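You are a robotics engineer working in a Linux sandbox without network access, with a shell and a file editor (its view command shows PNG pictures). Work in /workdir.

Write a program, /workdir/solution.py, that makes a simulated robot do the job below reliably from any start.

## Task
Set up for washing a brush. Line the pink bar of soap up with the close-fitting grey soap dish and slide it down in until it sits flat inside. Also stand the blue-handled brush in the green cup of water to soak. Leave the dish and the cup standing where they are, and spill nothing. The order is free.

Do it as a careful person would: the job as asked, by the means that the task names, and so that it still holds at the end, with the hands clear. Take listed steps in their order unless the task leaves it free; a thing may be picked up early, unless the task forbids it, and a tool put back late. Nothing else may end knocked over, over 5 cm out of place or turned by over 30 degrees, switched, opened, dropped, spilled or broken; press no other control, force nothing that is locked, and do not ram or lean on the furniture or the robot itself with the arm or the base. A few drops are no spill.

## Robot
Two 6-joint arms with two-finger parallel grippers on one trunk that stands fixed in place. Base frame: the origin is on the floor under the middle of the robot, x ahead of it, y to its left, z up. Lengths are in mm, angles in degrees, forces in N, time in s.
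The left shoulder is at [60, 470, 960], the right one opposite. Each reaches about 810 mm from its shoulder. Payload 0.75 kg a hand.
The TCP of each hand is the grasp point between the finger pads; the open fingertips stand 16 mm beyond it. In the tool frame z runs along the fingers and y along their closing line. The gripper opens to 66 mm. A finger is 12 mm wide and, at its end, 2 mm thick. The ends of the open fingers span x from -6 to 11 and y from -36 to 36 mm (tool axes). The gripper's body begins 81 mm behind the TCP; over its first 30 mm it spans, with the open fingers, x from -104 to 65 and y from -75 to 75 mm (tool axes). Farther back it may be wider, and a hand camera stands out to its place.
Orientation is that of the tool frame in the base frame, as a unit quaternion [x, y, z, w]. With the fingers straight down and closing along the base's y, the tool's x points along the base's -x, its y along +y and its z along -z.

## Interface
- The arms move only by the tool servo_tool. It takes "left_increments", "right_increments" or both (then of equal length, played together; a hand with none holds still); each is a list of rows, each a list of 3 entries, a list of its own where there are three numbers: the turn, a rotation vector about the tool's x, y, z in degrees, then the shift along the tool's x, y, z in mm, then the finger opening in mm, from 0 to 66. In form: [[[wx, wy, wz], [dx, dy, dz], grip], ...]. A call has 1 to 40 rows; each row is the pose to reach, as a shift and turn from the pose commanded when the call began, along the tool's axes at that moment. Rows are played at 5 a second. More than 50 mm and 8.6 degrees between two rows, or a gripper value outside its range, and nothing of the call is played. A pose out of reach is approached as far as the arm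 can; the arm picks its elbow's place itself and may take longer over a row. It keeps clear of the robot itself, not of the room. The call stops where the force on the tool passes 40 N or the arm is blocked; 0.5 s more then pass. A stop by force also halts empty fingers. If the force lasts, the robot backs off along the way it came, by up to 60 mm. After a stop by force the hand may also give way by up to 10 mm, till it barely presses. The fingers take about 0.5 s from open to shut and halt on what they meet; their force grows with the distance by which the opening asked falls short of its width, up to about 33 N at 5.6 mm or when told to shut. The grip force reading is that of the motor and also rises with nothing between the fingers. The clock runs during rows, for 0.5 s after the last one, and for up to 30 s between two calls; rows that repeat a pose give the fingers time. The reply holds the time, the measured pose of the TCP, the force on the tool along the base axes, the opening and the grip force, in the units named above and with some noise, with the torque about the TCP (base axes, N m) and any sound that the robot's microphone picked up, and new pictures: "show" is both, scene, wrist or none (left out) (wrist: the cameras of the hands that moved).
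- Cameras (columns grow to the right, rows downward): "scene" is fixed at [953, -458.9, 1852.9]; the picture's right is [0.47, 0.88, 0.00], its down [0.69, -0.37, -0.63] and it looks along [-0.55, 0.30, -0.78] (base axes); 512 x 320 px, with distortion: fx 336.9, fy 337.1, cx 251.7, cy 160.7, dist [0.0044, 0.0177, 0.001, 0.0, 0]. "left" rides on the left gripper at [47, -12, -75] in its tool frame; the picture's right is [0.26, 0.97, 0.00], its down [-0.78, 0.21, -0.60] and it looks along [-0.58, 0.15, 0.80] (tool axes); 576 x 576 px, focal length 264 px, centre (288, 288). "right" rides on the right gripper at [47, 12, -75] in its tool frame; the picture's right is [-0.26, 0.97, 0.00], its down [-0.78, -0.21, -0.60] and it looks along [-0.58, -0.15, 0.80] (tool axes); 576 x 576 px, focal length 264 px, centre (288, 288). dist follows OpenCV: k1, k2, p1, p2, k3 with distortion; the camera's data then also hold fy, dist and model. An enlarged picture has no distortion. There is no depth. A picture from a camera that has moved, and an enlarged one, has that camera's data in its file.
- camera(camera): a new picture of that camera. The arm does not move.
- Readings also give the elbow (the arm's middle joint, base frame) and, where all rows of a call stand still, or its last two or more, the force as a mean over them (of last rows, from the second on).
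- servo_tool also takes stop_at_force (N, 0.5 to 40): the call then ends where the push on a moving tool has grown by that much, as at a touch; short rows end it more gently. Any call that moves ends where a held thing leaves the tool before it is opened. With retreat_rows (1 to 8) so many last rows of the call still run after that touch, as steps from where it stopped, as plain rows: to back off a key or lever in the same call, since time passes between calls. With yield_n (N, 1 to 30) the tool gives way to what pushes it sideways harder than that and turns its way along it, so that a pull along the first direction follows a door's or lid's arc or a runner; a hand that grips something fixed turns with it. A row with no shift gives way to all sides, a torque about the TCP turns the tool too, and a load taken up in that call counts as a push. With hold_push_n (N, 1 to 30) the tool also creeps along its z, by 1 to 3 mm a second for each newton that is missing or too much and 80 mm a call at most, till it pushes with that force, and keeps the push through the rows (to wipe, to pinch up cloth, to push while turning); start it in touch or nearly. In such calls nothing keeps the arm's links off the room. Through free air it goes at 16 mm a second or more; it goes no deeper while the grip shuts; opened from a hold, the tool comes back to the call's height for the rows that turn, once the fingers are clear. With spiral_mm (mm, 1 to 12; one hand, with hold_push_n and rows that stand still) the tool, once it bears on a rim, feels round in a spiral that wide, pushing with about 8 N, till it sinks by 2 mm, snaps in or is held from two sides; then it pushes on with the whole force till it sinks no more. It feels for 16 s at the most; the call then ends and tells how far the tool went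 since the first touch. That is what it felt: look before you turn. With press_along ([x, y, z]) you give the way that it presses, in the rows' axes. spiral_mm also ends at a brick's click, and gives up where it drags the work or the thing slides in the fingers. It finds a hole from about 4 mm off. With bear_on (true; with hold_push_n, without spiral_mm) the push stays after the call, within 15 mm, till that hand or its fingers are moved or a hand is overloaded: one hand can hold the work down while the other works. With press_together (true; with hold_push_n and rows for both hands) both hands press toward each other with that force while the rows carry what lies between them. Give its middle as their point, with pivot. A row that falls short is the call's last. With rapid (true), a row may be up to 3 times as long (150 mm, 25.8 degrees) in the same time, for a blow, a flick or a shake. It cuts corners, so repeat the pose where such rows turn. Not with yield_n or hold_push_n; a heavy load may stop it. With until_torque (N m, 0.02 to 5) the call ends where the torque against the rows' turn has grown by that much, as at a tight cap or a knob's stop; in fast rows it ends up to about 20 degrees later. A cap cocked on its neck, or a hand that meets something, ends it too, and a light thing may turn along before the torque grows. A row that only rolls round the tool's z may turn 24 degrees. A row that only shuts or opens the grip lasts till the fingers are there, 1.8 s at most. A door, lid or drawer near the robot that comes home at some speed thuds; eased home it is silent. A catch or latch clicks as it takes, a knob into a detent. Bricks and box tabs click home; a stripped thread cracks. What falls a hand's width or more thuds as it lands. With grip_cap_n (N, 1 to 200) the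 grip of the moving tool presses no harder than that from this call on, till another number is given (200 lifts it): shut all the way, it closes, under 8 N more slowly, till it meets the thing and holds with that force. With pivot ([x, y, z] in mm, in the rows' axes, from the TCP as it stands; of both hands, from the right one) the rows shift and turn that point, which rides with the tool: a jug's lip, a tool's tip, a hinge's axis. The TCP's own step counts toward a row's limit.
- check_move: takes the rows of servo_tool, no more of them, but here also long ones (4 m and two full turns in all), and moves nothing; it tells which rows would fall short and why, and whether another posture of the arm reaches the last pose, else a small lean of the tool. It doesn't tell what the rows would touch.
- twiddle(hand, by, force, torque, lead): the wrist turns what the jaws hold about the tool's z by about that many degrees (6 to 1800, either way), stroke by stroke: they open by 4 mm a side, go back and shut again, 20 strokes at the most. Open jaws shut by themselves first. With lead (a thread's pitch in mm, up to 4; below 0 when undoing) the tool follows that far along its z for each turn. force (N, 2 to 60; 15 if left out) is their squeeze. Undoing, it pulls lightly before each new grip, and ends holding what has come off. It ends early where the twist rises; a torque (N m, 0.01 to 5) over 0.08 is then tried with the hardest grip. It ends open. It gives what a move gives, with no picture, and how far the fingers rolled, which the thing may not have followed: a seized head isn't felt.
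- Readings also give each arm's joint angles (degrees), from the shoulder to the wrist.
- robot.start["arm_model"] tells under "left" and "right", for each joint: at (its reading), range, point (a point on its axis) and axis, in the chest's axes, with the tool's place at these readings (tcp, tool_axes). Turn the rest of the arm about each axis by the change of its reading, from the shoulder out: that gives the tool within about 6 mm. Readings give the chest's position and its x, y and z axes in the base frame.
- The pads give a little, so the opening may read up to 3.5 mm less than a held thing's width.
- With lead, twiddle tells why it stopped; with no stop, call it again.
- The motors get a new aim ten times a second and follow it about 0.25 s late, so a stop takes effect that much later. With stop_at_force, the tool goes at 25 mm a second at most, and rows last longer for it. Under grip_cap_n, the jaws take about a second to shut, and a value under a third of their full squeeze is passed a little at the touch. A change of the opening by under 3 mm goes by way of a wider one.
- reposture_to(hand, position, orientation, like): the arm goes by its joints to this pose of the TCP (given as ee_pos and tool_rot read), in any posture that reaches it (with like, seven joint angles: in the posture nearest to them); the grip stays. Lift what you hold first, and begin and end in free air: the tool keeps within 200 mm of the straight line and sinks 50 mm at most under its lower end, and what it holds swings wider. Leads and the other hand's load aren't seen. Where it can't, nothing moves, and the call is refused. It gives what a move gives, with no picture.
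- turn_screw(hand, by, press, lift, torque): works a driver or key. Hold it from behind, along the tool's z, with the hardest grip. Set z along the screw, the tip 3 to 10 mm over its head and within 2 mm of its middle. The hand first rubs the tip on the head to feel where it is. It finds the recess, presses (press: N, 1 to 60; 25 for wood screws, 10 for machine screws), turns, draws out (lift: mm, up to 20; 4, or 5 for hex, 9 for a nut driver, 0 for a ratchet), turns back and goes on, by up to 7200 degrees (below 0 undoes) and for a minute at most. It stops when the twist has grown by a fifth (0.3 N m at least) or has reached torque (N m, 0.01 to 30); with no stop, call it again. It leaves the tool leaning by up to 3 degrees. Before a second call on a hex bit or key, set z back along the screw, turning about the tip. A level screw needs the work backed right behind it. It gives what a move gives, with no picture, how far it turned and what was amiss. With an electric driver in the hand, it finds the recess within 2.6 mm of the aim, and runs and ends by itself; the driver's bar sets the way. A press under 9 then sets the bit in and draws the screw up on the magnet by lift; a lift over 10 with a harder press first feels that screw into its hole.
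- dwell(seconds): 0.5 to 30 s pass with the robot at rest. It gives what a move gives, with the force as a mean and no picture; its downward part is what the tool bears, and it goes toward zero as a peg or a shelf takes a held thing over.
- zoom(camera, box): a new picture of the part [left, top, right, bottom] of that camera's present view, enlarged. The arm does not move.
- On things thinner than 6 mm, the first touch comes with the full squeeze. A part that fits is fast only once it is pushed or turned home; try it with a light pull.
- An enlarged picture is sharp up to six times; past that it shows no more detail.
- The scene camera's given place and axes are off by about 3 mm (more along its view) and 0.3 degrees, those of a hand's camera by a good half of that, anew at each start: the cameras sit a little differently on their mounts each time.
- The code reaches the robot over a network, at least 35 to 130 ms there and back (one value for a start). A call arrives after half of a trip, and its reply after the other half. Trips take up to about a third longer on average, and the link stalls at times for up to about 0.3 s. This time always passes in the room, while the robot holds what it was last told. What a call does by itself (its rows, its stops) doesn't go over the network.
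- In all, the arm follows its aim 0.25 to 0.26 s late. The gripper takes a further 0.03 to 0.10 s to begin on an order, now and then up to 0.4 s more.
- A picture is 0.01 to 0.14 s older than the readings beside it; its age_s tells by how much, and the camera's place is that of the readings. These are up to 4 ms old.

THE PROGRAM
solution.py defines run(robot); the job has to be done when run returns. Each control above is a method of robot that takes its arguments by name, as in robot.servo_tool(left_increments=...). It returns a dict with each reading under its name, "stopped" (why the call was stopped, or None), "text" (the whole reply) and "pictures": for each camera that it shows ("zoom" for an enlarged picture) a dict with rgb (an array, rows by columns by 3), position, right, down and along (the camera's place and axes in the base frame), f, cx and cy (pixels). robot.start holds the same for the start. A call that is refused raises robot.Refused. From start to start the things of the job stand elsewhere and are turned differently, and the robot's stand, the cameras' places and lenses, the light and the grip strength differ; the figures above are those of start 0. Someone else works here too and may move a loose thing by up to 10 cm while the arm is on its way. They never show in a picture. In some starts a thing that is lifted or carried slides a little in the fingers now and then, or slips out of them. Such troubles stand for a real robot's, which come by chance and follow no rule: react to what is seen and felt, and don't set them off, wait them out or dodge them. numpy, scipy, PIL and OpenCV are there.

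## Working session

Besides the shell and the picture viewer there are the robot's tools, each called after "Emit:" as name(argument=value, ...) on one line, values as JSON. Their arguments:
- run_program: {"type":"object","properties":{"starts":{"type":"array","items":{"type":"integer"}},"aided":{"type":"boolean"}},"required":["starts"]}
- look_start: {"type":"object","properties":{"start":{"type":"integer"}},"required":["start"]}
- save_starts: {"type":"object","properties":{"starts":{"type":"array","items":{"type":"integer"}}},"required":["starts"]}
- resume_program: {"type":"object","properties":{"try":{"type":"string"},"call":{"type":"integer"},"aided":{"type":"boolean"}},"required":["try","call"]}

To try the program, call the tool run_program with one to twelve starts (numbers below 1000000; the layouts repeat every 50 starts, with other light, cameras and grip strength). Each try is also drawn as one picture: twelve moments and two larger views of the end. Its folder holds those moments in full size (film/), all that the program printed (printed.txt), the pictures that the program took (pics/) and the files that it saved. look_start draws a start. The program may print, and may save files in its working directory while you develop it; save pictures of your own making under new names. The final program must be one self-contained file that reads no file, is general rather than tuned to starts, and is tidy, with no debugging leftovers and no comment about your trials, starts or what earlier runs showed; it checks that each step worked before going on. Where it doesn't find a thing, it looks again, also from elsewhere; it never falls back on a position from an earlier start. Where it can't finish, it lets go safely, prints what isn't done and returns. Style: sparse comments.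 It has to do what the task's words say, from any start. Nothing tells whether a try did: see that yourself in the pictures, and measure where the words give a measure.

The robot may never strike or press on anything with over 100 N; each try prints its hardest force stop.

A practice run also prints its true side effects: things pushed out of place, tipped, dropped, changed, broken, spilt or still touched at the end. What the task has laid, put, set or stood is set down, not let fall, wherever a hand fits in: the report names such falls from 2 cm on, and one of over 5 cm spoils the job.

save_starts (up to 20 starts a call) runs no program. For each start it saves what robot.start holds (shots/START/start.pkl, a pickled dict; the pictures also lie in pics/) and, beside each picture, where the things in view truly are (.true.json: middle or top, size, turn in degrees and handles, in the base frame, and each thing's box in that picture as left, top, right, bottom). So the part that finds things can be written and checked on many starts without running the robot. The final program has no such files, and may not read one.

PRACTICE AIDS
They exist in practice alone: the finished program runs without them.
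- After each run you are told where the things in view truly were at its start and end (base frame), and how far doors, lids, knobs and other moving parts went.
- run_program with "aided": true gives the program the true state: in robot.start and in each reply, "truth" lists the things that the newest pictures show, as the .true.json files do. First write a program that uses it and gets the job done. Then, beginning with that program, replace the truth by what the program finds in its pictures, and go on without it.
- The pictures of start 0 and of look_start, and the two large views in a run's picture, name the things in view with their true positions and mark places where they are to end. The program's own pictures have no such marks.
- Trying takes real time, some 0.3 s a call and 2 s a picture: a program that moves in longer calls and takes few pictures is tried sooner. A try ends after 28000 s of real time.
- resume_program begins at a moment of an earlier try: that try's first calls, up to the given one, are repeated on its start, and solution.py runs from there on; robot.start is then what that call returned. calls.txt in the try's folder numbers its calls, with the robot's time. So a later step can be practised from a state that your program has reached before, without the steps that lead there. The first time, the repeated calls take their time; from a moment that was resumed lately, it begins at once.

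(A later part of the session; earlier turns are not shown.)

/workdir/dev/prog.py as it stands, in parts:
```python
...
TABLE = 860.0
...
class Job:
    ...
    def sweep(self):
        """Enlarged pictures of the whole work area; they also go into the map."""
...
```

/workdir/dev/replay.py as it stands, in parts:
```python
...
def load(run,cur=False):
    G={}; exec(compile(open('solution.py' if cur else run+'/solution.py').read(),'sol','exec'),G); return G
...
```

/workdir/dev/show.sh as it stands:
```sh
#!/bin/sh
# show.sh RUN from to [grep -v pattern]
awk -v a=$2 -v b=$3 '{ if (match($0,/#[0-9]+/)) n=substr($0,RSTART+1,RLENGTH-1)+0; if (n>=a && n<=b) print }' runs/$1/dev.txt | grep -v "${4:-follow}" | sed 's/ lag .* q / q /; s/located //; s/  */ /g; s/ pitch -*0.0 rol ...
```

```bash
cd /workdir && cat src/f_job.py; cat dev/wrap.py
```

```text
# ---------------------------------------------------------------- the job

DETOUR = 6.0  # the strain that justifies laying a thing down to grip it anew
TRIES = 12


def raised(T, height):
    return shift(0, 0, height) @ T


def excess(value, scale):
    return (np.maximum(value, 0) / scale) ** 2


class Job:
    def __init__(self, robot):
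        self.robot = robot
        self.arms = [Arm(robot, "left"), Arm(robot, "right")]
        self.dish, self.cup = Dish(), Cup()
        self.soap, self.brush = Soap(self.dish), Brush(self.cup)
        self.things = [self.dish, self.cup, self.soap, self.brush]
        self.scene = View(robot.start["pictures"]["scene"])
        self.map = TableMap()

    # ------------------------------------------------------------ seeing

    def enlarge(self, pixel, width, beyond):
        size = np.minimum(np.array([1, 0.625]) * max(width, 86), self.scene.size)
        corner = np.clip(pixel - size / 2, 0, self.scene.size - size)
        box = np.r_[corner, corner + size].round().astype(int).tolist()
        view = View(self.robot.zoom(camera="scene", box=box)["pictures"]["zoom"])
        for arm in self.arms:
            arm.hide_in(view, beyond)
        return view

    def zoom(self, point, width=380):
        return self.enlarge(self.scene.project(point), width / self.scene.mm_per_pixel(point), point)

    def sweep(self):
        """Enlarged pictures of the whole work area; they also go into the map."""
        middle = np.array([480, 0, TABLE])
        width = max(440 / self.scene.mm_per_pixel(middle), 86)
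        stride = np.array([0.88, 0.53]) * width
        uv = self.scene.project(np.array(list(product(range(250, 760, 25), range(-550, 560, 25), [TABLE]))))
        uv = uv[self.scene.shows(uv) & (sample(self.scene.table, uv) > 0)]
        counts = np.ceil(np.ptp(uv, axis=0) / stride)
        first = (uv.min(0) + uv.max(0) - counts * stride) / 2
        cells, numbers = np.unique((uv - first) // stride, axis=0, return_counts=True)
        views = [self.enlarge(first + (cell + 0.5) * stride, width, middle) for cell in cells[numbers > 6]]
        for view in views:
            self.map.add(view)
        return views

    def hand_view(self, arm):
        """The hand's picture, and whether it told where the hand truly is."""
        view = arm.picture()
        true = self.map.locate(view, arm.pose, arm.mount)
        if true is not None:
            arm.adjust_to(true)
        view.pose = arm.pose @ arm.mount
        return view, true is not None

    def leeway(self, thing):
        """A loose thing that touches another may be tilted."""
        points = carry(thing.pose, thing.points)
        propped = thing.holder and any(other.distance(points).min() < 2 for other in self.others(thing))
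        return LOOSE if propped else LYING

    def others(self, *left_out):
        carried = [arm.load for arm in self.arms]
        return [thing for thing in self.things if thing.pose is not None and thing not in [*left_out, *carried]]

    def confirm(self, thing, point):
        """Look closely round the point for the thing."""
        view = self.zoom(point)
        for arm in self.arms:
            if arm.load:
                view.hide(carry(arm.pose @ inv(arm.grasp), arm.load.hull))
        found = thing.detect(view)
        if thing.pose is not None and thing.holder is None:
            T, support, visible = thing.fit([view], thing.pose)
            found.append((thing.merit(view, T, support) * min(1, visible / 0.35), T))
        merit, T = max(found, key=lambda item: item[0], default=(0, None))
        if merit > 0.6:
            thing.pose = T
        return merit > 0.6

    def spot(self, thing, views):
        found = sorted((item for view in views for item in thing.detect(view)), key=lambda item: -item[0])
        return any(self.confirm(thing, carry(T, thing.points).mean(0)) for merit, T in found[:3] if merit > 0.2)

    def search(self, thing):
        """Look for the thing with the cameras of the free hands."""
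        for arm in self.arms:
            if arm.load is None:
                for y in (330, 80):
                    self.travel(arm, shift(390, y * arm.side, 1110) @ turn("y", 195))
                    view, located = self.hand_view(arm)
                    merit, T = max(thing.detect(view), key=lambda item: item[0], default=(0, None))
                    if merit > (0.6 if located else 0.45):
                        thing.pose = T
                        self.park(arm)
                        return True
                self.park(arm)
        return False

    def find(self, thing, views=()):
        found = (thing.pose is not None and self.confirm(thing, carry(thing.pose, thing.points).mean(0))
                 or self.spot(thing, views) or self.spot(thing, self.sweep()) or self.search(thing))
        if not found:
            thing.pose = None
        return found

    def find_in_holder(self, thing, views):
        homes = thing.homes()
        shares = [thing.coloured_share(views[0], T) for T in homes]
        fits = [thing.fit(views, homes[k], LOOSE * [1, 1, 0.3, 0.3, 0.3, 1]) for k in np.argsort(shares)[-3:]]
        T, support, visible = max(fits, key=lambda fit: fit[1])
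        found = support > 0.5 and visible > 0.3 and thing.coloured_share(views[0], T) > 0.3
        if found:
            thing.pose = T
        return found

    # ------------------------------------------------------------ planning

    def clearance(self, arm, q, gap, obstacles, carried=None):
        """The least distance of the arm, and of what it carries, from the table and the obstacles."""
        tool = arm.frames(q)[2]
        tips = np.vstack([finger(gap, -1), finger(gap, 1)] + ([] if carried is None else [carried]))
        parts = [(carry(tool, tips), -6), (carry(tool, BODY), 3), (arm.links(q), 45)]
        least = np.inf
        for points, radius in parts:
            walls = np.minimum(790 - points[..., 0], 680 - np.abs(points[..., 1]))
            floor = points[..., 2] - TABLE + (28 if radius < 0 else 0)
            distances = [walls, floor] + [thing.distance(points) for thing in obstacles]
            least = np.minimum(least, np.min(distances, axis=(0, -1)) - radius)
        return least

    def strain(self, arm, poses, thing, left_out, rise):
        """How awkward it is to come down to each tool pose."""
        flat = poses.reshape(-1, 4, 4)
        total = np.zeros(len(flat))
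        for share in (0, 0.33, 0.67, 1):
            usable = np.isfinite(total)
            q, lean = arm.solve(raised(flat[usable], share * rise))
            lean = lean / (1 + 2 * share)
            slack = arm.slack(q)[:, [0, 1, 3, 4, 5]].min(1)
            room = np.full(len(q), -1.0)
            fits = (lean < 16) & (slack > 3)
            room[fits] = self.clearance(arm, q[fits], thing.opening, self.others(thing, *left_out))
            cost = excess(lean, 3.5) + excess(55 - q[:, 2], 20) + excess(20 - slack, 10) + excess(30 - room, 11)
            total[usable] = np.maximum(total[usable], np.where(room > 0, cost, np.inf))
        return total.reshape(poses.shape[:-2])

    def home_strain(self, arm, thing, grasps):
        left_out = [self.dish] if thing is self.soap else []
        return self.strain(arm, thing.homes()[:, None] @ grasps, thing, left_out, thing.stages[0])

    def rests(self, thing):
        """Poses on the bare table where the thing can be laid."""
        places = np.array(list(product(range(280, 600, 35), range(-420, 421, 40), [TABLE + thing.rest])))
        poses = (shift(places)[:, None] @ turn("z", np.arange(0, 360, 20))).reshape(-1, 4, 4)
        points = carry(poses, thing.hull)
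        room = np.min([self.map.room(points) + 12] + [other.distance(points) for other in self.others(thing)],
                      axis=(0, -1))
        return poses[room > min(35, np.percentile(room, 95))]

    def onward(self, thing, rests):
        """The least strain of taking the thing home from each of the rests."""
        return np.min([self.strain(arm, rests[:, None] @ thing.grasps, thing, [], 60)
                       + thing.grasp_strain + self.home_strain(arm, thing, thing.grasps).min(0)
                       for arm in self.arms], axis=(0, 2))

    def choose_grasp(self, thing):
        left_out = [self.dish] if thing is self.soap and self.leeway(thing) is LOOSE else []
        taking = np.array([self.strain(arm, thing.pose @ thing.grasps, thing, left_out, 70) for arm in self.arms])
        taking += thing.grasp_strain
        cost = taking + [self.home_strain(arm, thing, thing.grasps).min(0) for arm in self.arms]
        if cost.min() > DETOUR:
            rests = self.rests(thing)
            onward = self.onward(thing, rests)[:, None]
            laying = [(self.strain(arm, rests[:, None] @ thing.grasps, thing, [], 60) + onward).min(0)
                      for arm in self.arms]
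            cost = np.minimum(cost, taking + laying + DETOUR)
        if np.isinf(cost.min()):
            raise Setback("it cannot be reached")
        a, g = np.unravel_index(cost.argmin(), cost.shape)
        return self.arms[a], thing.grasps[g]

    def choose_rest(self, arm, thing, onward=True):
        rests = self.rests(thing)
        cost = self.strain(arm, rests @ arm.grasp, thing, [], 60)
        cost += norm(rests[:, :3, 3] - arm.pose[:3, 3], axis=1) / 400
        if onward:
            cost += self.onward(thing, rests)
        return rests[cost.argmin()], cost.min()

    # ------------------------------------------------------------ moving

    def travel(self, arm, T):
        """Go to the pose T by the lowest way that keeps clear of everything."""
        goal = arm.joints_for(T)
        carried = carry(inv(arm.grasp), arm.load.hull) if arm.load else None
        best, most = None, -np.inf
        for rise, drop in sorted(product((0, 25, 60, 110, 170, 240), (0, 25, 60, 110, 170)), key=sum):
            path = arm.path(goal, rise, drop)
            room = self.clearance(arm, path, arm.gap, self.others(), carried)
            spare = min(room.min() - min(room[0], room[-1], 35), room[20:-20].min() - (20 if arm.load else 35))
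            if spare > most:
                best, most = path, spare
            if spare > -2:
                break
        arm.follow(best)
        arm.settle(goal, 5, 2)

    def back_off(self, arm):
        """Rise out of the work, opening the fingers if they hold nothing."""
        if arm.load is None and arm.grip == 0:
            arm.set_grip(66)
        lowest = carry(arm.pose @ inv(arm.grasp), arm.load.hull)[:, 2].min() if arm.load else arm.pose[2, 3] - 16
        height = (115 if arm.load is self.brush else 42) + TABLE - lowest
        if height > 5:
            arm.move(raised(arm.pose, height), tries=0)

    def park(self, arm):
        if np.abs(arm.readings - PARKED).max() > 5:
            if arm.pose[2, 3] < 1100 or abs(arm.q[3]) > 30:
                self.travel(arm, arm.frames(PARKED)[2])
            arm.reposture(PARKED)
        if arm.grip != 66:
            arm.set_grip(66)

    def descend(self, arm, sight, stages, within):
        """Come down in stages, looking and correcting at each; `sight` tells the pose to reach."""
        goal = sight()
        for height in stages:
            for _ in range(3):
                arm.move(raised(goal, height))
                goal = sight()
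                if norm((arm.pose - goal)[:2] @ [3, 0, 10, 1]) < within:
                    break
        return goal

    # ------------------------------------------------------------ handling

    def track(self, thing, views, leeway):
        for reaches in ((10, 6, 3, 2, 1.5), (28, 20, 12, 6, 3, 2, 1.5)):
            T, support, visible = thing.fit(views, thing.pose, leeway, reaches=reaches)
            if visible < 0.2:
                return
            if support > thing.firm:
                thing.pose = T
                return
        raise Setback(f"the {thing.name} is not where it was")

    def pick(self, thing):
        arm, grasp = self.choose_grasp(thing)

        def sight():
            wrist, located = self.hand_view(arm)
            views = [wrist, self.zoom(thing.pose[:3, 3])] if located else [wrist]
            self.track(thing, views, self.leeway(thing) if located else LOOSE * [0.3, 0.3, 1, 1, 1, 1])
            return thing.pose @ grasp

        self.travel(arm, raised(thing.pose @ grasp, 85))
        if thing.opening < 66:
            arm.set_grip(thing.opening)
        goal = self.descend(arm, sight, (thing.rest + 18,), 2.5)
        arm.move(goal, step=8, tries=1)
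        miss = change_between(arm.pose, sight())[3:]
        if norm(miss) > 8:
            raise Setback("the fingers did not get round it")
        arm.set_grip(0)
        if not thing.widths[0] < arm.gap < thing.widths[1]:
            raise Setback("the fingers missed it")
        arm.load, arm.grasp = thing, inv(thing.pose) @ arm.pose
        arm.move(raised(arm.pose, TABLE + thing.rest + 42 - min(thing.pose[2, 3], TABLE + 40)), tries=0)
        return arm

    def look_at_load(self, arm):
        """Measure how the load sits in the fingers; returns views in which it is masked."""
        thing = arm.load
        wrist, located = self.hand_view(arm)
        guess = arm.pose @ inv(arm.grasp)
        scene = self.zoom(guess[:3, 3] + guess[:3, 0] * (thing is self.brush) * 90, 520)
        views = [wrist] if thing is self.soap else [scene] + [wrist] * located
        T, support, visible = thing.fit(views, guess, GRIPPED, reaches=(16, 10, 6, 3, 2, 1.5))
        if support > 0.35:
            arm.grasp = inv(T) @ arm.pose
        thing.pose = arm.pose @ inv(arm.grasp)
        for view in (wrist, scene):
            view.hide(carry(thing.pose, thing.points))
        return [scene, wrist] if located else views

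    def release(self, arm, goal):
        thing = arm.load
        arm.move(goal, step=5, tries=1)
        thing.pose, arm.load = arm.pose @ inv(arm.grasp), None
        arm.set_grip(thing.parting)
        if abs(thing.pose[2, 0]) > 0.7:
            arm.move(arm.pose @ shift(0, 0, -70), tries=0)
        else:
            arm.move(raised(arm.pose, 65), tries=0)

    def lay_down(self, arm, rest):
        def sight():
            self.look_at_load(arm)
            return rest @ arm.grasp

        self.travel(arm, raised(rest @ arm.grasp, 42))
        self.release(arm, self.descend(arm, sight, (15,), 8))

    def place(self, arm):
        thing = arm.load
        self.look_at_load(arm)
        if not self.find(thing.holder):
            raise Setback(f"the {thing.holder.name} is not to be seen")
        cost = self.home_strain(arm, thing, arm.grasp[None])[:, 0]
        if cost.min() > DETOUR:
            rest, other_cost = self.choose_rest(arm, thing)
            if other_cost + DETOUR < cost.min():
                return self.lay_down(arm, rest)
        if np.isinf(cost.min()):
            raise Setback(f"the {thing.holder.name} cannot be reached")

        def sight():
            self.track(thing.holder, self.look_at_load(arm), LYING)
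            return thing.homes()[cost.argmin()] @ arm.grasp

        self.travel(arm, raised(thing.homes()[cost.argmin()] @ arm.grasp, thing.stages[0]))
        self.release(arm, self.descend(arm, sight, thing.stages[1:], 2 if thing is self.soap else 5))
        wrist, located = self.hand_view(arm)
        self.find_in_holder(thing, [self.zoom(thing.pose[:3, 3])] + [wrist] * located)

    def attempt(self, thing):
        if thing.pose is None or thing.holder.pose is None:
            thing.tries += 3
            raise Setback(f"it or the {thing.holder.name} is not to be seen")
        arm = self.pick(thing)
        for _ in range(2):
            try:
                return self.place(arm)
            except Setback as setback:
                if arm.load is None:
                    raise
                print(f"Coming in afresh with the {thing.name}: {setback}.")
                self.back_off(arm)
        self.place(arm)

    def clear(self, arm):
        """Lay down what the hand holds and take the hand out of the way."""
        for _ in range(4):
            try:
                self.back_off(arm)
                if arm.load:
                    self.lay_down(arm, self.choose_rest(arm, arm.load, onward=False)[0])
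                return self.park(arm)
            except Setback as setback:
                print(f"The {arm.name} hand is not clear yet: {setback}.")

    def survey(self):
        """Find everything; returns the things that are not home yet."""
        views = [] if self.map.weight.any() else self.sweep()
        left = []
        for thing in (self.soap, self.brush):
            if not (self.find(thing.holder, views)
                    and self.find_in_holder(thing, [self.zoom(thing.homes()[:, :3, 3].mean(0))])):
                self.find(thing, views)
                left.append(thing)
            elif not thing.is_home():
                left.append(thing)
        return left

    def work(self):
        while True:
            for arm in self.arms:
                self.clear(arm)
            left = self.survey()
            thing = min(left, key=lambda thing: thing.tries // 4, default=None)
            if thing is None or thing.tries >= TRIES or any(arm.load for arm in self.arms):
                return left
            thing.tries += 1
            try:
                self.attempt(thing)
            except Setback as setback:
                print(f"Setback with the {thing.name}: {setback}.")


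def run(robot):
    left = Job(robot).work()
    for thing in left:
        print(f"Not done: the {thing.name} is not in the {thing.holder.name}.")
    if not left:
        print("Done: the soap lies in the dish and the brush stands in the cup.")


# ================= DEV ONLY
import pickle, time, traceback
np.set_printoptions(precision=1, suppress=True, linewidth=200, floatmode='fixed')
class Spy:
    def __init__(s, robot):
        s._r = robot; s.start = robot.start; s.Refused = robot.Refused; s.log = [('start', {}, s.pack(robot.start))]
    def pack(s, r):
        r = dict(r)
        r['pictures'] = {k: dict(p, rgb=cv2.imencode('.png', p['rgb'])[1]) for k, p in r.get('pictures', {}).items()}
        return r
    def __getattr__(s, name):
        def f(**k):
            try: r = getattr(s._r, name)(**k)
            except s.Refused as e:
                s.log.append((name, k, str(e))); raise
            if not type(s._r).__name__ == 'Fake': s.log.append((name, k, s.pack(r)))
            N[0] += 1
            if r.get('stopped'): print('   STOPPED', N[0], r['stopped'])
            LAST.update({a: b for a, b in r.items() if a != 'pictures'})
            return r
        return f
N = [0]; LAST = {}; QUIET = [0]; HOOK = []
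def pose_s(T):
    return f"{T[:3,3]} yaw {heading(T[:3,0]):.1f} pitch {np.degrees(np.arcsin(np.clip(-T[2,0],-1,1))):.1f} roll {np.degrees(np.arcsin(np.clip(T[2,1],-1,1))):.1f}"
def patch(cls, name, after):
    orig = getattr(cls, name)
    def f(s, *a, **k):
        t0 = time.time(); r = orig(s, *a, **k); after(s, r, time.time() - t0, *a, **k); return r
    setattr(cls, name, f)
_det = Thing.detect
def det(s, view):
    QUIET[0] += 1
    try: r = _det(s, view)
    finally: QUIET[0] -= 1
    if r: print(f'   #{N[0]} detect {s.name}', [(round(float(m), 2), T[:2, 3].round().tolist(), round(heading(T[:3, 0]))) for m, T in r])
    for h in HOOK: h('detect', s, [view], [T for m, T in r])
    return r
Thing.detect = det
def a_fit(s, r, dt, views, guess, *a, **k):
    if QUIET[0] or (r[1] == 0 and len(a) and a[0][2] == 18): return
    print(f'   #{N[0]} fit {s.name} v{len(views)} sup {r[1]:.2f} vis {r[2]:.2f} {pose_s(r[0])} d {change_between(np.eye(4), inv(guess) @ r[0])}')
    for h in HOOK: h('fit', s, views, [r[0]])
patch(Thing, 'fit', a_fit)
patch(Job, 'hand_view', lambda s, r, dt, arm: print(f'   #{N[0]} hand {arm.name} located {r[1]} off {arm.offsets} {arm.displacement} at {arm.pose[:3,3]} {dt:.1f}s'))
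def a_follow(s, r, dt, path, *a, **k):
    print(f'   #{N[0]} t{LAST["clock"]} follow {s.name} miss {change_between(s.frames(path[-1])[2], s.pose)} lag {np.array2string(s.readings - s.aim, precision=2)} q {s.q} F {norm(LAST[s.name + "_wrist_force"]):.0f} gap {s.gap}')
patch(Arm, 'follow', a_follow)
patch(Arm, 'set_grip', lambda s, r, dt, g: print(f'   #{N[0]} grip {s.name} {g} gap {s.gap} force {LAST[s.name + "_finger_force"]}'))
patch(Job, 'choose_grasp', lambda s, r, dt, th: print(f'#{N[0]} GRASP {th.name} {r[0].name} tilt {np.degrees(np.arcsin(-r[1][2,0])):.0f} at {pose_s(th.pose)} {dt:.1f}s'))
patch(Job, 'choose_rest', lambda s, r, dt, *a, **k: print(f'#{N[0]} REST {pose_s(r[0])} cost {r[1]:.1f} {dt:.1f}s'))
patch(Job, 'pick', lambda s, r, dt, th: print(f'#{N[0]} PICKED {th.name} gap {r.gap}'))
patch(Job, 'look_at_load', lambda s, r, dt, arm: print(f'   #{N[0]} inhand {pose_s(turn("y",180) @ inv(arm.grasp))}'))
patch(Job, 'release', lambda s, r, dt, *a: print(f'#{N[0]} RELEASED'))
patch(Job, 'find_in_holder', lambda s, r, dt, th, v: r and print(f'#{N[0]} HOME? {th.name} {th.is_home()}', pose_s(inv(th.holder.pose) @ th.pose)))
_run = run
def run(robot):
    import io, contextlib
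    spy = Spy(robot); t0 = time.process_time(); out = io.StringIO(); real = type(robot).__name__ != 'Fake'
    try:
        with contextlib.redirect_stdout(out):
            try: _run(spy)
            except Exception: print(traceback.format_exc())
    finally:
        text = out.getvalue()
        if real:
            pickle.dump(spy.log, open('log.pkl', 'wb')); open('dev.txt', 'w').write(text)
            print('\n'.join(l[:110] for l in text.splitlines() if l[:1] not in ' #')[-500:])
            print('cpu', round(time.process_time() - t0), 'calls', N[0])
        else: print(text)
```

```bash
cd /workdir && cat dev/replay.py dev/one.py dev/t4.py lay.py; ls shots/0 shots/0/* | head -30; ls runs/010_start6 runs/010_start6/pics | head -80
```

```text
"""python dev/replay.py RUN [name filter] [first call] [last call] [--cur]: replays a run, draws fits."""
import sys,pickle,cv2,numpy as np,io,contextlib
def unpack(r):
    r=dict(r); r['pictures']={k:dict(p,rgb=cv2.imdecode(p['rgb'],1)) for k,p in r['pictures'].items()}; return r
class End(BaseException): pass
class Fake:
    replay=1
    class Refused(Exception): pass
    def __init__(s,run,last=9999):
        s.log=pickle.load(open(run+'/log.pkl','rb')); s.start=unpack(s.log[0][2]); s.i=0; s.last=last
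    def __getattr__(s,name):
        def f(**k):
            s.i+=1
            if s.i>=len(s.log) or s.i>s.last: raise End
            n,kk,r=s.log[s.i]
            if n!=name: print('DIVERGED',s.i,n,name); raise End
            if isinstance(r,str): raise s.Refused(r)
            return unpack(r)
        return f
def load(run,cur=False):
    G={}; exec(compile(open('solution.py' if cur else run+'/solution.py').read(),'sol','exec'),G); return G
def tile(G,th,v,Ts,label,size=430):
    P=[G['carry'](T,th.points) for T in Ts]
    im=v.rgb.astype(np.uint8).copy()
    if P:
        uv=v.project(np.vstack(P)); lo=np.clip(uv.min(0),0,v.size); hi=np.clip(uv.max(0),0,v.size)
    else: lo,hi=np.zeros(2),v.size
    c=(lo+hi)/2; h=max((hi-lo).max()/2*1.25,40); s=size/(2*h)
    M=np.array([[s,0,size/2-s*c[0]],[0,s,size/2-s*c[1]]]); im=cv2.warpAffine(im,M,(size,size),flags=cv2.INTER_CUBIC)
    hid=cv2.warpAffine(v.hidden,M,(size,size),flags=cv2.INTER_NEAREST)
    cv2.drawContours(im,cv2.findContours(hid,cv2.RETR_LIST,cv2.CHAIN_APPROX_NONE)[0],-1,(255,160,0),1)
    for p in P:
        w,_=G['outline'](v,p)
        for u in v.project(w@p)@M[:,:2].T+M[:,2]:
            if abs(u).max()<2000: cv2.circle(im,tuple((u*16).round().astype(int).tolist()),18,(0,255,0),-1,cv2.LINE_AA,4)
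    cv2.putText(im,label,(4,14),0,0.5,(255,255,0),2); cv2.putText(im,label,(4,14),0,0.5,(0,0,0),1)
    return im
def montage(ims,name='v.png',cols=4):
    ims=list(ims)
    while len(ims)%cols: ims.append(0*ims[0])
    cv2.imwrite(name,np.vstack([np.hstack(ims[i:i+cols]) for i in range(0,len(ims),cols)])[...,::-1])
if __name__=='__main__':
    cur='--cur' in sys.argv; a=[x for x in sys.argv[1:] if x!='--cur']
    run=a[0]; filt=a[1] if len(a)>1 else ''; first=int(a[2]) if len(a)>2 else 0; last=int(a[3]) if len(a)>3 else 9999
    G=load(run,cur); ims=[]; seen=set()
    def hook(kind,th,views,Ts):
        n=G['N'][0]
        if n>=first and all(f in kind+th.name for f in filt.split(',')):
            for v in views:
                if (n,id(v),th.name,kind) not in seen: seen.add((n,id(v),th.name,kind)); ims.append(tile(G,th,v,Ts,f'{n} {kind} {th.name}'))
    G['HOOK'].append(hook); out=io.StringIO()
    with contextlib.redirect_stdout(out):
        try: G['run'](Fake(run,last))
        except End: pass
    open('replay.txt','w').write(out.getvalue()); print(len(ims),'tiles')
    if ims: montage(ims[:16])
"""python dev/one.py RUN filter calls... [--cur]: large tiles of chosen calls"""
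import sys; sys.path.insert(0,'dev')
from replay import *
cur='--cur' in sys.argv; a=[x for x in sys.argv[1:] if x!='--cur']
ims=[]
for spec in a:
    run,filt,calls=spec.split(':'); calls=list(map(int,calls.split(',')))
    G=load('runs/'+run,cur); seen=set()
    def hook(kind,th,views,Ts):
        n=G['N'][0]
        if n in calls and all(f in kind+th.name for f in filt.split(',')) and Ts:
            for v in views:
                if (n,id(v),th.name,kind) not in seen: seen.add((n,id(v),th.name,kind)); ims.append(tile(G,th,v,Ts[:1],f'{run} {n} {kind} {th.name}',560))
    G['HOOK'].append(hook)
    with contextlib.redirect_stdout(io.StringIO()):
        try: G['run'](Fake('runs/'+run,max(calls)))
        except End: pass
print(len(ims)); montage(ims[:9],cols=3)
import sys,pickle,time; sys.path.insert(0,'dev'); sys.path.insert(0,'.')
from prog import *
from lay import layout
np.set_printoptions(precision=0,suppress=True,linewidth=200,floatmode='fixed')
class R: pass
for i in map(int,sys.argv[1:]) if sys.argv[1:] else range(50):
    r=R(); r.start=pickle.load(open(f'shots/{i}/start.pkl','rb')); J=Job(r); L=layout(i)
    J.map.weight[(J.map.grid[...,0]>np.min([L[k][0][0] for k in L])-60)&(J.map.grid[...,0]<640)]=1
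    for th in J.things:
        p,y=L[th.name]; th.pose=shift(p[0],p[1],TABLE+th.rest)@turn('z',y)@shift(-20*(th.name=='brush'),0,0)
    out=f'{i:2d}'
    for th in (J.soap,J.brush):
        t0=time.time()
        try: arm,g=J.choose_grasp(th)
        except Setback as e: out+=f' | {th.name} {e}'; continue
        c=J.home_strain(arm,th,g[None])[:,0]; q,lean=arm.solve(th.pose@g); q2,l2=arm.solve(th.homes()[c.argmin()]@g)
        out+=f' | {th.name} {arm.name[0]} {"F" if g[1,1]<0 else " "} tilt {np.degrees(np.arcsin(-g[2,0])):3.0f} pick {J.strain(arm,(th.pose@g)[None],th,[],70)[0]:4.1f} lean {lean:2.0f} home {c.min():4.1f} lean {l2:2.0f} {q2[2:]} {time.time()-t0:.1f}s'
        if th is J.soap: th.pose=th.homes()[0]
    print(out)
import json,numpy as np
def layout(i):
    t=json.load(open(f'/workdir/shots/{i}/pics/000_scene.true.json'))['things']
    d={}
    for x in t:
        n=x['name']
        if n=='brush soap': d['soap']=(np.array(x['centre']),x['yaw'])
        if n=='soap dish' and 'top' in x: d['dish']=(np.array(x['top']),x['yaw'])
        if n=='blue flat brush': d['brush']=(np.array(x['centre']),x['yaw'])
        if n=='mixing cup': d['cup']=(np.array(x['centre']),x['yaw'])
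    return d
shots/0/start.pkl

shots/0:
pics
start.pkl

shots/0/pics:
000_left.json
000_left.png
000_left.true.json
000_right.json
000_right.png
000_right.true.json
000_scene.json
000_scene.png
000_scene.true.json
runs/010_start6:
calls.txt
dev.txt
film
film.png
log.pkl
pics
printed.txt
solution.py

runs/010_start6/pics:
000_left.json
000_left.png
000_right.json
000_right.png
000_scene.json
000_scene.png
003_zoom.json
003_zoom.png
004_zoom.json
004_zoom.png
005_zoom.json
005_zoom.png
006_zoom.json
006_zoom.png
007_zoom.json
007_zoom.png
008_zoom.json
008_zoom.png
009_zoom.json
009_zoom.png
010_zoom.json
010_zoom.png
011_zoom.json
011_zoom.png
013_zoom.json
013_zoom.png
014_zoom.json
014_zoom.png
015_zoom.json
015_zoom.png
017_right.json
017_right.png
018_zoom.json
018_zoom.png
021_right.json
021_right.png
022_zoom.json
022_zoom.png
024_right.json
024_right.png
025_zoom.json
025_zoom.png
029_right.json
029_right.png
030_zoom.json
030_zoom.png
038_zoom.json
038_zoom.png
039_zoom.json
039_zoom.png
040_zoom.json
040_zoom.png
041_zoom.json
041_zoom.png
042_zoom.json
042_zoom.png
043_zoom.json
043_zoom.png
046_right.json
046_right.png
047_zoom.json
047_zoom.png
049_right.json
049_right.png
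050_zoom.json
050_zoom.png
054_right.json
054_right.png
055_zoom.json
```

```bash
cd /workdir && dev/show.sh 010_start6 0 400 follow | cut -c1-170 | head -120
```

```text
 #8 detect dish [(0.27, [461.0, -235.0], -1)]
 #8 detect dish [(0.61, [549.0, -11.0], 13), (0.28, [448.0, -221.0], 25), (0.0, [381.0, -329.0], 0)]
 #8 detect dish [(0.94, [547.0, -10.0], 18)]
 #8 detect dish [(0.82, [546.0, -8.0], 20)]
 #9 detect dish [(0.72, [546.0, -8.0], 21)]
 #10 detect soap [(1.0, [409.0, -240.0], -41)]
 #10 detect soap [(1.0, [409.0, -240.0], -42)]
 #11 detect soap [(1.0, [409.0, -240.0], -42)]
 #11 detect cup [(1.0, [518.0, 298.0], 0)]
 #11 detect cup [(1.0, [518.0, 298.0], 0)]
 #12 detect cup [(1.0, [518.0, 298.0], 0)]
 #13 fit brush v1 sup 0.12 vis 1.00 [518.5 256.5 995.7] yaw 82.1 pitch 70.5 roll 0.7 d [ 0.0 -1.5 0.7 0.7 -7.3 -9.2]
 #13 fit brush v1 sup 0.13 vis 1.00 [523.2 257.1 995.3] yaw 99.3 pitch 70.9 roll -0.2 d [-0.0 -1.1 -0.2 1.0 2.3 -9.6]
 #13 fit brush v1 sup 0.14 vis 1.00 [521.5 257.5 995.0] yaw 90.9 pitch 71.5 roll 0.3 d [-0.0 -0.5 0.3 1.4 -3.1 -9.1]
 #13 detect brush [(0.83, [383.0, 211.0], 76)]
 #13 detect brush [(0.83, [383.0, 210.0], 76)]
 #14 detect brush [(0.67, [383.0, 210.0], 78), (0.13, [434.0, 137.0], 142)]
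#14 GRASP soap right tilt -35 at [ 408.7 -240.4 875.0] yaw -41.7 0.0s
 #16 hand right True off [-0.1 0.3 -0.1 -0.3 -0.1 0.1] [ 4.5 1.0 -0.1] at [ 425.1 -247.1 960.7] 1.6s
 #17 fit soap v2 sup 0.96 vis 1.99 [ 408.2 -240.7 875.0] yaw -42.5 d [ 0.0 0.0 -0.8 -0.2 -0.6 0.0]
 #19 hand right True off [-0.1 0.3 -0.1 -0.2 -0.2 0.1] [ 4.9 1.1 -0.1] at [ 416.5 -248.0 911.1] 1.8s
 #20 fit soap v2 sup 0.00 vis 1.74 [ 408.2 -240.7 875.0] yaw -42.5 d [ 0.0 0.0 -0.0 0.0 -0.0 0.0]
 #20 fit soap v2 sup 1.00 vis 1.47 [ 458.0 -253.7 875.0] yaw -48.8 d [ 0.0 0.0 -6.3 45.5 24.1 0.0]
 #22 hand right True off [ 0.0 0.2 -0.2 -0.4 -0.3 0.0] [ 3.9 1.6 -0.0] at [ 465.2 -261.2 909.4] 1.7s
 #23 fit soap v2 sup 0.98 vis 1.71 [ 457.6 -253.8 875.0] yaw -49.5 d [ 0.0 0.0 -0.7 -0.2 -0.4 0.0]
 #26 hand right True off [-0.1 0.2 -0.2 0.1 0.2 -0.1] [ 5.3 1.1 -0.0] at [ 465.6 -264.5 877.5] 1.6s
 #27 fit soap v2 sup 0.98 vis 1.49 [ 457.5 -253.7 875.0] yaw -49.3 d [ 0.0 0.0 0.3 -0.1 0.0 0.0]
 #28 grip right 0 gap 54.0 force 20.2
 STOPPED 29 stopped in row 8 (right hand): the held thing left the tool; the commanded pose is now the measured one
Setback with the soap: it slipped out.
 #30 grip right 66 gap 66.1 force 0.0
 #33 detect dish [(0.79, [546.0, -8.0], 20)]
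 #33 fit dish v1 sup 0.79 vis 0.78 [545.7 -8.3 860.0] yaw 20.4 d [ 0.0 0.0 -0.7 -0.5 0.1 0.0]
 #35 detect soap [(0.89, [457.0, -254.0], -50)]
 #36 detect cup [(1.0, [518.0, 298.0], 0)]
 #36 fit cup v1 sup 1.00 vis 1.00 [518.4 297.6 860.0] yaw 0.0 d [ 0.0 0.0 0.0 0.0 -0.0 0.0]
 #37 fit brush v1 sup 0.12 vis 1.00 [517.6 256.4 996.7] yaw 81.2 pitch 71.0 roll 0.4 d [ 0.0 -1.0 0.4 -0.3 -6.4 -9.1]
 #37 fit brush v1 sup 0.11 vis 1.00 [521.3 257.0 995.4] yaw 90.4 pitch 70.8 roll 0.1 d [-0.0 -1.2 0.1 1.0 -3.0 -9.5]
 #37 fit brush v1 sup 0.14 vis 1.00 [523.1 256.9 995.5] yaw 99.3 pitch 70.5 roll -0.2 d [-0.0 -1.5 -0.2 0.8 2.4 -9.7]
 #38 detect brush [(0.69, [383.0, 211.0], 78), (0.13, [435.0, 138.0], 142)]
#38 GRASP soap right tilt -30 at [ 456.8 -254.2 875.0] yaw -49.5 0.0s
 #40 hand right True off [ 0.0 0.3 -0.1 -0.4 -0.1 0.1] [ 4.3 1.7 -0.2] at [ 465.3 -261.5 962.1] 2.0s
 #41 fit soap v2 sup 0.94 vis 2.00 [ 457.0 -254.3 875.0] yaw -49.6 d [ 0.0 0.0 -0.1 0.1 0.1 0.0]
 #43 hand right True off [-0.0 0.2 -0.1 -0.3 -0.3 0.1] [ 4.0 1.3 -0.1] at [ 464.1 -263.0 911.0] 1.6s
 #44 fit soap v2 sup 0.95 vis 1.73 [ 456.9 -254.3 875.0] yaw -49.6 d [ 0.0 0.0 0.0 -0.1 -0.0 0.0]
 #47 hand right True off [ 0.0 0.2 -0.2 -0.5 -0.4 0.2] [ 3.7 1.5 -0.0] at [ 462.8 -262.1 875.9] 1.3s
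 #48 fit soap v2 sup 0.89 vis 1.42 [ 456.7 -254.4 875.0] yaw -49.3 d [ 0.0 0.0 0.3 -0.0 -0.2 0.0]
 #49 grip right 0 gap 53.8 force 21.0
#50 PICKED soap gap 53.8
 #51 hand right True off [-0.0 0.3 -0.2 -0.2 0.1 0.2] [ 5.4 1.6 -0.1] at [ 463.4 -261.7 918.8] 1.9s
 #52 fit soap v1 sup 0.89 vis 0.75 [ 456.2 -253.8 916.8] yaw -47.7 pitch -2.4 roll -0.6 d [ 0.0 -2.8 1.2 -0.9 -0.4 -1.2]
 #52 inhand [-8.3 -0.3 -7.1] yaw 1.8 pitch -32.8 roll -0.6
 #53 detect dish [(0.79, [546.0, -8.0], 21)]
 #53 fit dish v1 sup 0.77 vis 0.78 [545.9 -8.3 860.0] yaw 20.6 d [ 0.0 0.0 0.1 0.0 -0.0 0.0]
 #57 hand right True off [-0.1 0.2 -0.1 0.5 -0.4 0.0] [ 3.8 -1.9 -0.1] at [533.3 -11.5 921.5] 1.9s
 #58 fit soap v1 sup 0.83 vis 0.77 [544.6 -7.4 913.9] yaw -159.6 pitch -0.0 roll -1.0 d [-0.0 -0.4 -0.3 -1.2 0.4 -6.2]
 #58 inhand [ -5.9 0.0 -12.9] yaw 1.4 pitch -33.2 roll -0.4
 #58 fit dish v2 sup 0.91 vis 0.97 [545.9 -9.3 860.0] yaw 19.7 d [ 0.0 0.0 -0.9 -0.4 -0.9 0.0]
 #62 hand right True off [-0.0 0.1 -0.2 0.3 -0.3 0.1] [ 3.2 -1.3 -0.1] at [532.2 -13.3 909.3] 1.8s
 #63 fit soap v1 sup 0.84 vis 0.77 [543.6 -9.6 902.1] yaw -160.4 pitch -0.2 roll 0.5 d [-0.0 0.4 -0.0 -0.1 0.0 0.5]
 #63 inhand [ -6.3 0.1 -12.6] yaw 1.4 pitch -32.8 roll -0.4
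 #63 fit dish v2 sup 0.88 vis 1.28 [545.7 -9.3 860.0] yaw 19.7 d [ 0.0 0.0 0.0 -0.1 0.0 0.0]
 #67 hand right True off [-0.1 0.2 -0.1 0.3 -0.4 0.2] [ 3.1 -1.8 -0.1] at [535.4 -14.3 909.1] 1.9s
 #68 fit soap v1 sup 0.87 vis 0.76 [546.9 -10.6 901.8] yaw -160.5 pitch -0.2 roll 0.1 d [-0.0 -0.2 0.0 0.0 0.1 -0.1]
 #68 inhand [ -6.2 0.1 -12.7] yaw 1.4 pitch -33.0 roll -0.4
 #68 fit dish v2 sup 0.88 vis 1.20 [545.7 -9.5 860.0] yaw 19.8 d [ 0.0 0.0 0.1 -0.1 -0.2 0.0]
 #71 hand right True off [-0.0 0.1 -0.1 0.2 -0.3 0.1] [ 3.2 -1.2 -0.1] at [534.0 -11.2 900.4] 1.6s
 #72 fit soap v1 sup 0.86 vis 0.77 [545.4 -7.3 893.4] yaw -160.2 pitch 0.2 roll -0.3 d [-0.0 0.0 -0.1 -0.0 -0.1 0.2]
 #72 inhand [ -6.3 0.0 -12.5] yaw 1.3 pitch -32.9 roll -0.4
 #72 fit dish v2 sup 0.86 vis 1.30 [545.9 -9.3 860.0] yaw 19.8 d [0.0 0.0 0.0 0.2 0.1 0.0]
 #75 hand right True off [ 0.0 0.1 -0.2 0.2 -0.3 0.1] [ 3.1 -1.1 -0.0] at [535.3 -14.1 900.3] 1.8s
 #76 fit soap v1 sup 0.83 vis 0.77 [546.8 -10.2 893.3] yaw -159.9 pitch 0.2 roll 0.2 d [-0.0 -0.1 0.0 -0.0 0.1 -0.0]
 #76 inhand [ -6.3 0.1 -12.5] yaw 1.3 pitch -33.0 roll -0.4
 #76 fit dish v2 sup 0.88 vis 1.28 [545.9 -9.2 860.0] yaw 19.6 d [ 0.0 0.0 -0.2 0.0 0.1 0.0]
 #79 grip right 61 gap 60.5 force 0.0
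#80 RELEASED
 #81 hand right True off [-0.1 0.1 -0.1 0.4 -0.4 0.2] [ 3.3 -2.1 -0.1] at [534.8 -14.8 957.6] 2.0s
 #82 fit soap v2 sup 1.00 vis 2.00 [546.8 -8.1 885.7] yaw 18.1 pitch 0.8 roll -3.7 d [-3.7 0.8 -1.5 1.2 0.7 1.7]
 #82 fit soap v2 sup 1.00 vis 2.00 [546.8 -8.1 885.7] yaw -161.9 pitch -0.8 roll 3.7 d [ 3.7 -0.8 -1.5 -1.2 -0.8 1.7]
#82 HOME? soap True [ 1.2 0.7 25.7] yaw -1.5 pitch 0.8 roll -3.7
 #86 grip right 66 gap 65.5 force 0.0
 #87 detect dish [(0.81, [545.0, -8.0], 20)]
 #87 fit dish v1 sup 0.79 vis 0.78 [545.4 -8.3 860.0] yaw 19.8 d [ 0.0 0.0 0.2 -0.1 1.0 0.0]
 #88 fit soap v1 sup 0.99 vis 1.00 [545.5 -8.5 884.2] yaw 18.0 pitch 1.0 roll -3.3 d [-3.3 1.1 -1.8 0.0 -0.1 0.2]
 #88 fit soap v1 sup 0.98 vis 1.00 [545.5 -8.4 884.1] yaw -162.0 pitch -1.1 roll 3.3 d [ 3.3 -1.2 -1.9 -0.0 0.1 0.1]
#88 HOME? soap True [ 0.0 -0.1 24.2] yaw -1.9 pitch 1.0 roll -3.3
 #89 detect cup [(1.0, [518.0, 298.0], 0)]
 #89 fit cup v1 sup 1.00 vis 1.00 [518.4 297.6 860.0] yaw 0.0 d [ 0.0 0.0 0.0 -0.0 0.0 0.0]
 #90 fit brush v1 sup 0.12 vis 1.00 [518.5 256.5 995.8] yaw 82.5 pitch 70.5 roll 0.8 d [ 0.0 -1.5 0.8 0.6 -7.2 -9.2]
 #90 fit brush v1 sup 0.13 vis 1.00 [521.4 256.9 995.3] yaw 90.8 pitch 70.7 roll 0.3 d [-0.0 -1.3 0.3 1.0 -3.1 -9.5]
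 #90 fit brush v1 sup 0.13 vis 1.00 [523.0 256.9 995.5] yaw 99.3 pitch 70.5 roll -0.2 d [-0.0 -1.5 -0.2 0.7 2.5 -9.7]
 #91 detect brush [(0.68, [383.0, 210.0], 78), (0.13, [434.0, 137.0], 141)]
#91 GRASP brush left tilt 10 at [383.0 210.4 866.5] yaw 77.8 0.1s
 #93 grip left 34 gap 33.9 force 0.0
 #94 hand left True off [ 0.0 0.4 0.0 -1.2 -0.2 0.1] [ 3.2 -2.6 -0.3] at [385.7 202.2 957.0] 1.4s
 #95 fit brush v2 sup 0.65 vis 2.00 [383.6 213.3 866.5] yaw 76.9 d [ 0.0 0.0 -0.8 2.9 0.0 0.0]
 #95 fit brush v2 sup 0.59 vis 2.00 [383.2 210.8 866.5] yaw 77.5 d [ 0.0 0.0 -0.3 0.5 -0.1 0.0]
Setback with the brush: the brush is not where it was.
 #98 grip left 66 gap 66.1 force 0.0
 #99 detect dish [(0.79, [545.0, -8.0], 20)]
 #99 fit dish v1 sup 0.82 vis 0.78 [545.5 -8.4 860.0] yaw 19.9 d [ 0.0 0.0 0.0 -0.0 -0.0 0.0]
 #100 fit soap v1 sup 0.99 vis 1.00 [545.5 -8.4 884.0] yaw 17.9 pitch 1.3 roll -2.9 d [-2.9 1.3 -2.0 0.0 -0.1 0.0]
 #100 fit soap v1 sup 0.99 vis 1.00 [545.5 -8.5 884.0] yaw -162.2 pitch -1.4 roll 3.0 d [ 3.0 -1.4 -2.1 0.0 0.1 -0.0]
#100 HOME? soap True [ 0.0 -0.1 24.0] yaw -2.0 pitch 1.3 roll -2.9
 #101 detect cup [(1.0, [518.0, 298.0], 0)]
 #101 fit cup v1 sup 1.00 vis 1.00 [518.3 297.7 860.0] yaw 0.0 d [ 0.0 0.0 0.0 -0.0 0.0 0.0]
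 #102 fit brush v1 sup 0.11 vis 1.00 [518.1 256.8 995.9] yaw 80.5 pitch 71.1 roll 0.1 d [ 0.0 -0.9 0.2 0.6 -6.9 -8.9]
 #102 fit brush v1 sup 0.15 vis 1.00 [522.8 256.5 995.7] yaw 99.4 pitch 69.8 roll -0.2 d [ -0.0 -2.2 -0.2 0.4 2.8 -10.0]
 #102 fit brush v1 sup 0.12 vis 1.00 [521.4 256.9 995.3] yaw 91.1 pitch 70.5 roll 0.3 d [-0.0 -1.5 0.4 1.0 -3.1 -9.6]
 #103 detect brush [(0.7, [383.0, 211.0], 78), (0.13, [434.0, 137.0], 142)]
#103 GRASP brush left tilt 10 at [383.0 210.6 866.5] yaw 77.8 0.1s
 #105 grip left 34 gap 33.9 force 0.1
 #106 hand left False off [ 0.0 0.4 0.0 -1.2 -0.2 0.1] [ 3.2 -2.6 -0.3] at [385.3 209.0 963.4] 1.4s
 #106 fit brush v1 sup 0.42 vis 0.85 [382.0 203.0 864.7] yaw 77.5 pitch 0.2 roll -0.0 d [ 0.0 0.2 -0.3 -7.7 -0.6 -1.8]
 #106 fit brush v1 sup 0.55 vis 0.77 [382.4 198.8 867.6] yaw 78.4 pitch -0.1 roll -0.0 d [ -0.0 -0.1 0.6 -11.7 -1.9 1.1]
Setback with the brush: the brush is not where it was.
 #109 grip left 66 gap 66.1 force 0.2
 #110 detect dish [(0.81, [545.0, -8.0], 20)]
 #110 fit dish v1 sup 0.78 vis 0.78 [545.4 -8.3 860.0] yaw 19.9 d [ 0.0 0.0 -0.1 -0.0 0.0 0.0]
 #111 fit soap v1 sup 1.00 vis 1.00 [545.5 -8.5 884.1] yaw 17.9 pitch 1.3 roll -2.8 d [-2.7 1.3 -2.0 -0.0 -0.1 0.1]
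```

```bash
cd /workdir && grep -h "detect brush" runs/010_start{1,2,3,5,7,9,12}/dev.txt | awk '{print}' | cut -c1-120 | head -0; for s in 1 2 3 5 6 7 9 12; do echo "start $s: $(grep -m1 -B3 'GRASP' runs/010_start$s/dev.txt | grep 'detect brush' | tail -1)"; done; python dev/one.py 010_start6:detect,brush:14 010_start3:detect,brush:12,13,14,15,16 010_start1:detect,brush:12,13,14,15,16 | tail -1
```

```text
start 1:    #18 detect brush [(0.97, [387.0, 15.0], -69)]
start 2:    #13 detect brush [(0.88, [506.0, 35.0], -169)]
start 3:    #13 detect brush [(0.95, [409.0, 116.0], 20)]
start 5:    #13 detect brush [(0.9, [442.0, 246.0], -125)]
start 6:    #14 detect brush [(0.67, [383.0, 210.0], 78), (0.13, [434.0, 137.0], 142)]
start 7:    #15 detect brush [(0.92, [388.0, 290.0], -76)]
start 9:    #12 detect brush [(0.92, [484.0, -22.0], 162)]
start 12:    #17 detect brush [(0.98, [520.0, 40.0], 148)]
3
```

View /workdir/v.png

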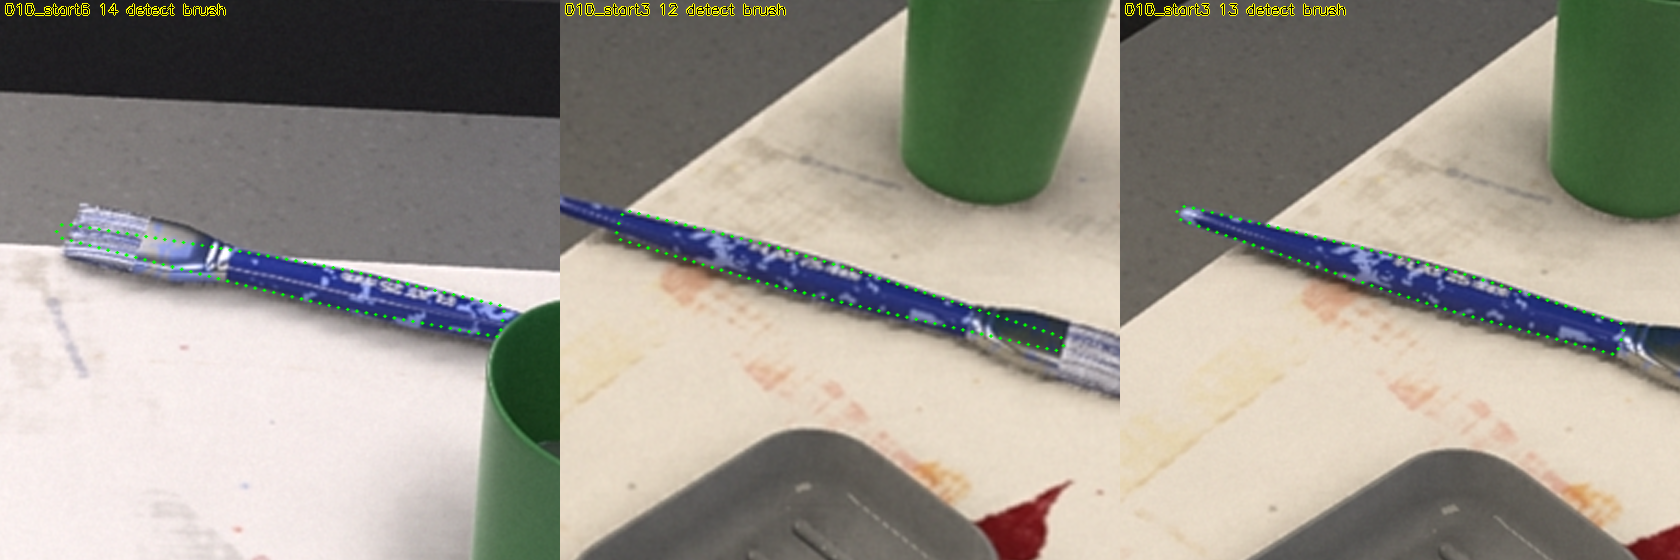

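```bash
cd /workdir && cp -r src dev/src_v2 && cat > dev/collect2.py <<'EOF'

import pickle
def run(robot):
    log=[]
    class Spy:
        start=robot.start; Refused=robot.Refused
        def zoom(s,**k):
            r=robot.zoom(**k); p=r['pictures']['zoom']; log.append(dict(p,rgb=cv2.imencode('.png',p['rgb'])[1])); return r
    J=Job(Spy())
    middle = np.array([480, 0, TABLE])
    J.map.add=lambda v:None
    J.sweep(); n=len(log)
    truth=robot.start['truth']
    T=truth['things'] if isinstance(truth,dict) else truth
    names=[]
    for x in T:
        nm={'brush soap':'soap','soap dish':'dish','blue flat brush':'brush','mixing cup':'cup'}.get(x['name'])
        if nm and nm not in names:
            p=np.array(x.get('centre',x.get('top')),float); J.zoom(p,440 if nm=='brush' else 380); names.append(nm)
    st=dict(robot.start); st['pictures']={k:dict(p,rgb=cv2.imencode('.png',p['rgb'])[1]) for k,p in st['pictures'].items()}
    pickle.dump(dict(start=st,sweep=log[:n],zooms=dict(zip(names,log[n:]))),open('coll.pkl','wb'))
EOF
cat dev/prog.py dev/collect2.py > solution.py; python - <<'EOF'
import json
t=json.load(open('/workdir/shots/6/pics/000_scene.true.json'))
print(json.dumps(t)[:2500])
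EOF
```

```text
{"time_s": 0.0, "things": [{"name": "brush soap", "centre": [402.0, -241.0, 875.0], "size": [87.0, 57.0, 30.0], "yaw": 137.0, "tilt": 0, "foot_top_z": [860.0, 890.0], "box": [96, 196, 136, 225]}, {"name": "soap dish", "top": [542.0, -8.0, 870.0], "size": [91.0, 56.0], "yaw": -161.0}, {"name": "blue flat brush", "centre": [391.0, 263.0, 866.0], "size": [188.0, 26.0, 12.0], "yaw": -105.0, "tilt": 1, "foot_top_z": [858.0, 874.0], "box": [297, 207, 359, 227]}, {"name": "mixing cup", "centre": [516.0, 301.0, 910.0], "size": [74.0, 72.0, 100.0], "yaw": 5.0, "tilt": 0, "foot_top_z": [860.0, 960.0], "box": [350, 220, 394, 280]}, {"name": "blue flat brush bristles", "centre": [363.0, 162.0, 864.0], "moves": "turns", "axis": [0.96, -0.27, 0.0], "pivot": [366.0, 172.0, 864.0], "now": 0.4, "shut_open": [0.0, 55.0], "box": [286, 205, 301, 216]}, {"name": "soap dish", "centre": [542.0, -8.0, 872.0], "size": [125.0, 90.0, 24.0], "yaw": -161.0, "tilt": 0, "foot_top_z": [860.0, 884.0], "box": [183, 238, 235, 294]}]}
```

Emit:
run_program(starts=[0,1], aided=true)

```text
start 0: the program ran to its end; ended at 1 s after 11 calls; force stops 0; side effects: none; picture: runs/011_start0/film.png
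truly, at the start (base frame, mm): brush soap middle [555.0, -266.0, 875.0], turned -43.0 degrees; soap dish top [416.0, -173.0, 870.0], turned 48.0 degrees; blue flat brush middle [566.0, 24.0, 866.0], turned -124.0 degrees; mixing cup middle [578.0, 333.0, 910.0], turned -23.0 degrees; blue flat brush bristles middle [507.0, -63.0, 864.0], turned to 0.4 degrees (shut 0.0, open 55.0); soap dish middle [416.0, -173.0, 872.0], turned 48.0 degrees
truly, at the end (base frame, mm): brush soap middle [555.0, -266.0, 875.0], turned -43.0 degrees; soap dish top [416.0, -173.0, 870.0], turned 48.0 degrees; blue flat brush middle [566.0, 24.0, 866.0], turned -124.0 degrees; mixing cup middle [578.0, 333.0, 910.0], turned -23.0 degrees; blue flat brush bristles middle [507.0, -63.0, 864.0], turned to 0.4 degrees (shut 0.0, open 55.0); soap dish middle [416.0, -173.0, 872.0], turned 48.0 degrees
truly, parts that move: blue flat brush bristles turns from 0 (shut) to 55 (open) degrees: 0.4 at the start, 0.4 to 0.4 on the way, 0.4 at the end

start 1: the program ran to its end; ended at 1 s after 14 calls; force stops 0; side effects: none; picture: runs/011_start1/film.png
truly, at the start (base frame, mm): brush soap middle [563.0, -288.0, 875.0], turned -6.0 degrees; soap dish top [538.0, -132.0, 870.0], turned -61.0 degrees; blue flat brush middle [400.0, -2.0, 866.0], turned -70.0 degrees; mixing cup middle [472.0, 303.0, 910.0], turned -165.0 degrees; blue flat brush bristles middle [437.0, -100.0, 864.0], turned to 0.4 degrees (shut 0.0, open 55.0); soap dish middle [538.0, -132.0, 872.0], turned -61.0 degrees
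truly, at the end (base frame, mm): brush soap middle [563.0, -288.0, 875.0], turned -6.0 degrees; soap dish top [538.0, -132.0, 870.0], turned -61.0 degrees; blue flat brush middle [400.0, -2.0, 866.0], turned -70.0 degrees; mixing cup middle [472.0, 303.0, 910.0], turned -165.0 degrees; blue flat brush bristles middle [437.0, -100.0, 864.0], turned to 0.4 degrees (shut 0.0, open 55.0); soap dish middle [538.0, -132.0, 872.0], turned -61.0 degrees
truly, parts that move: blue flat brush bristles turns from 0 (shut) to 55 (open) degrees: 0.4 at the start, 0.4 to 0.4 on the way, 0.4 at the end
```

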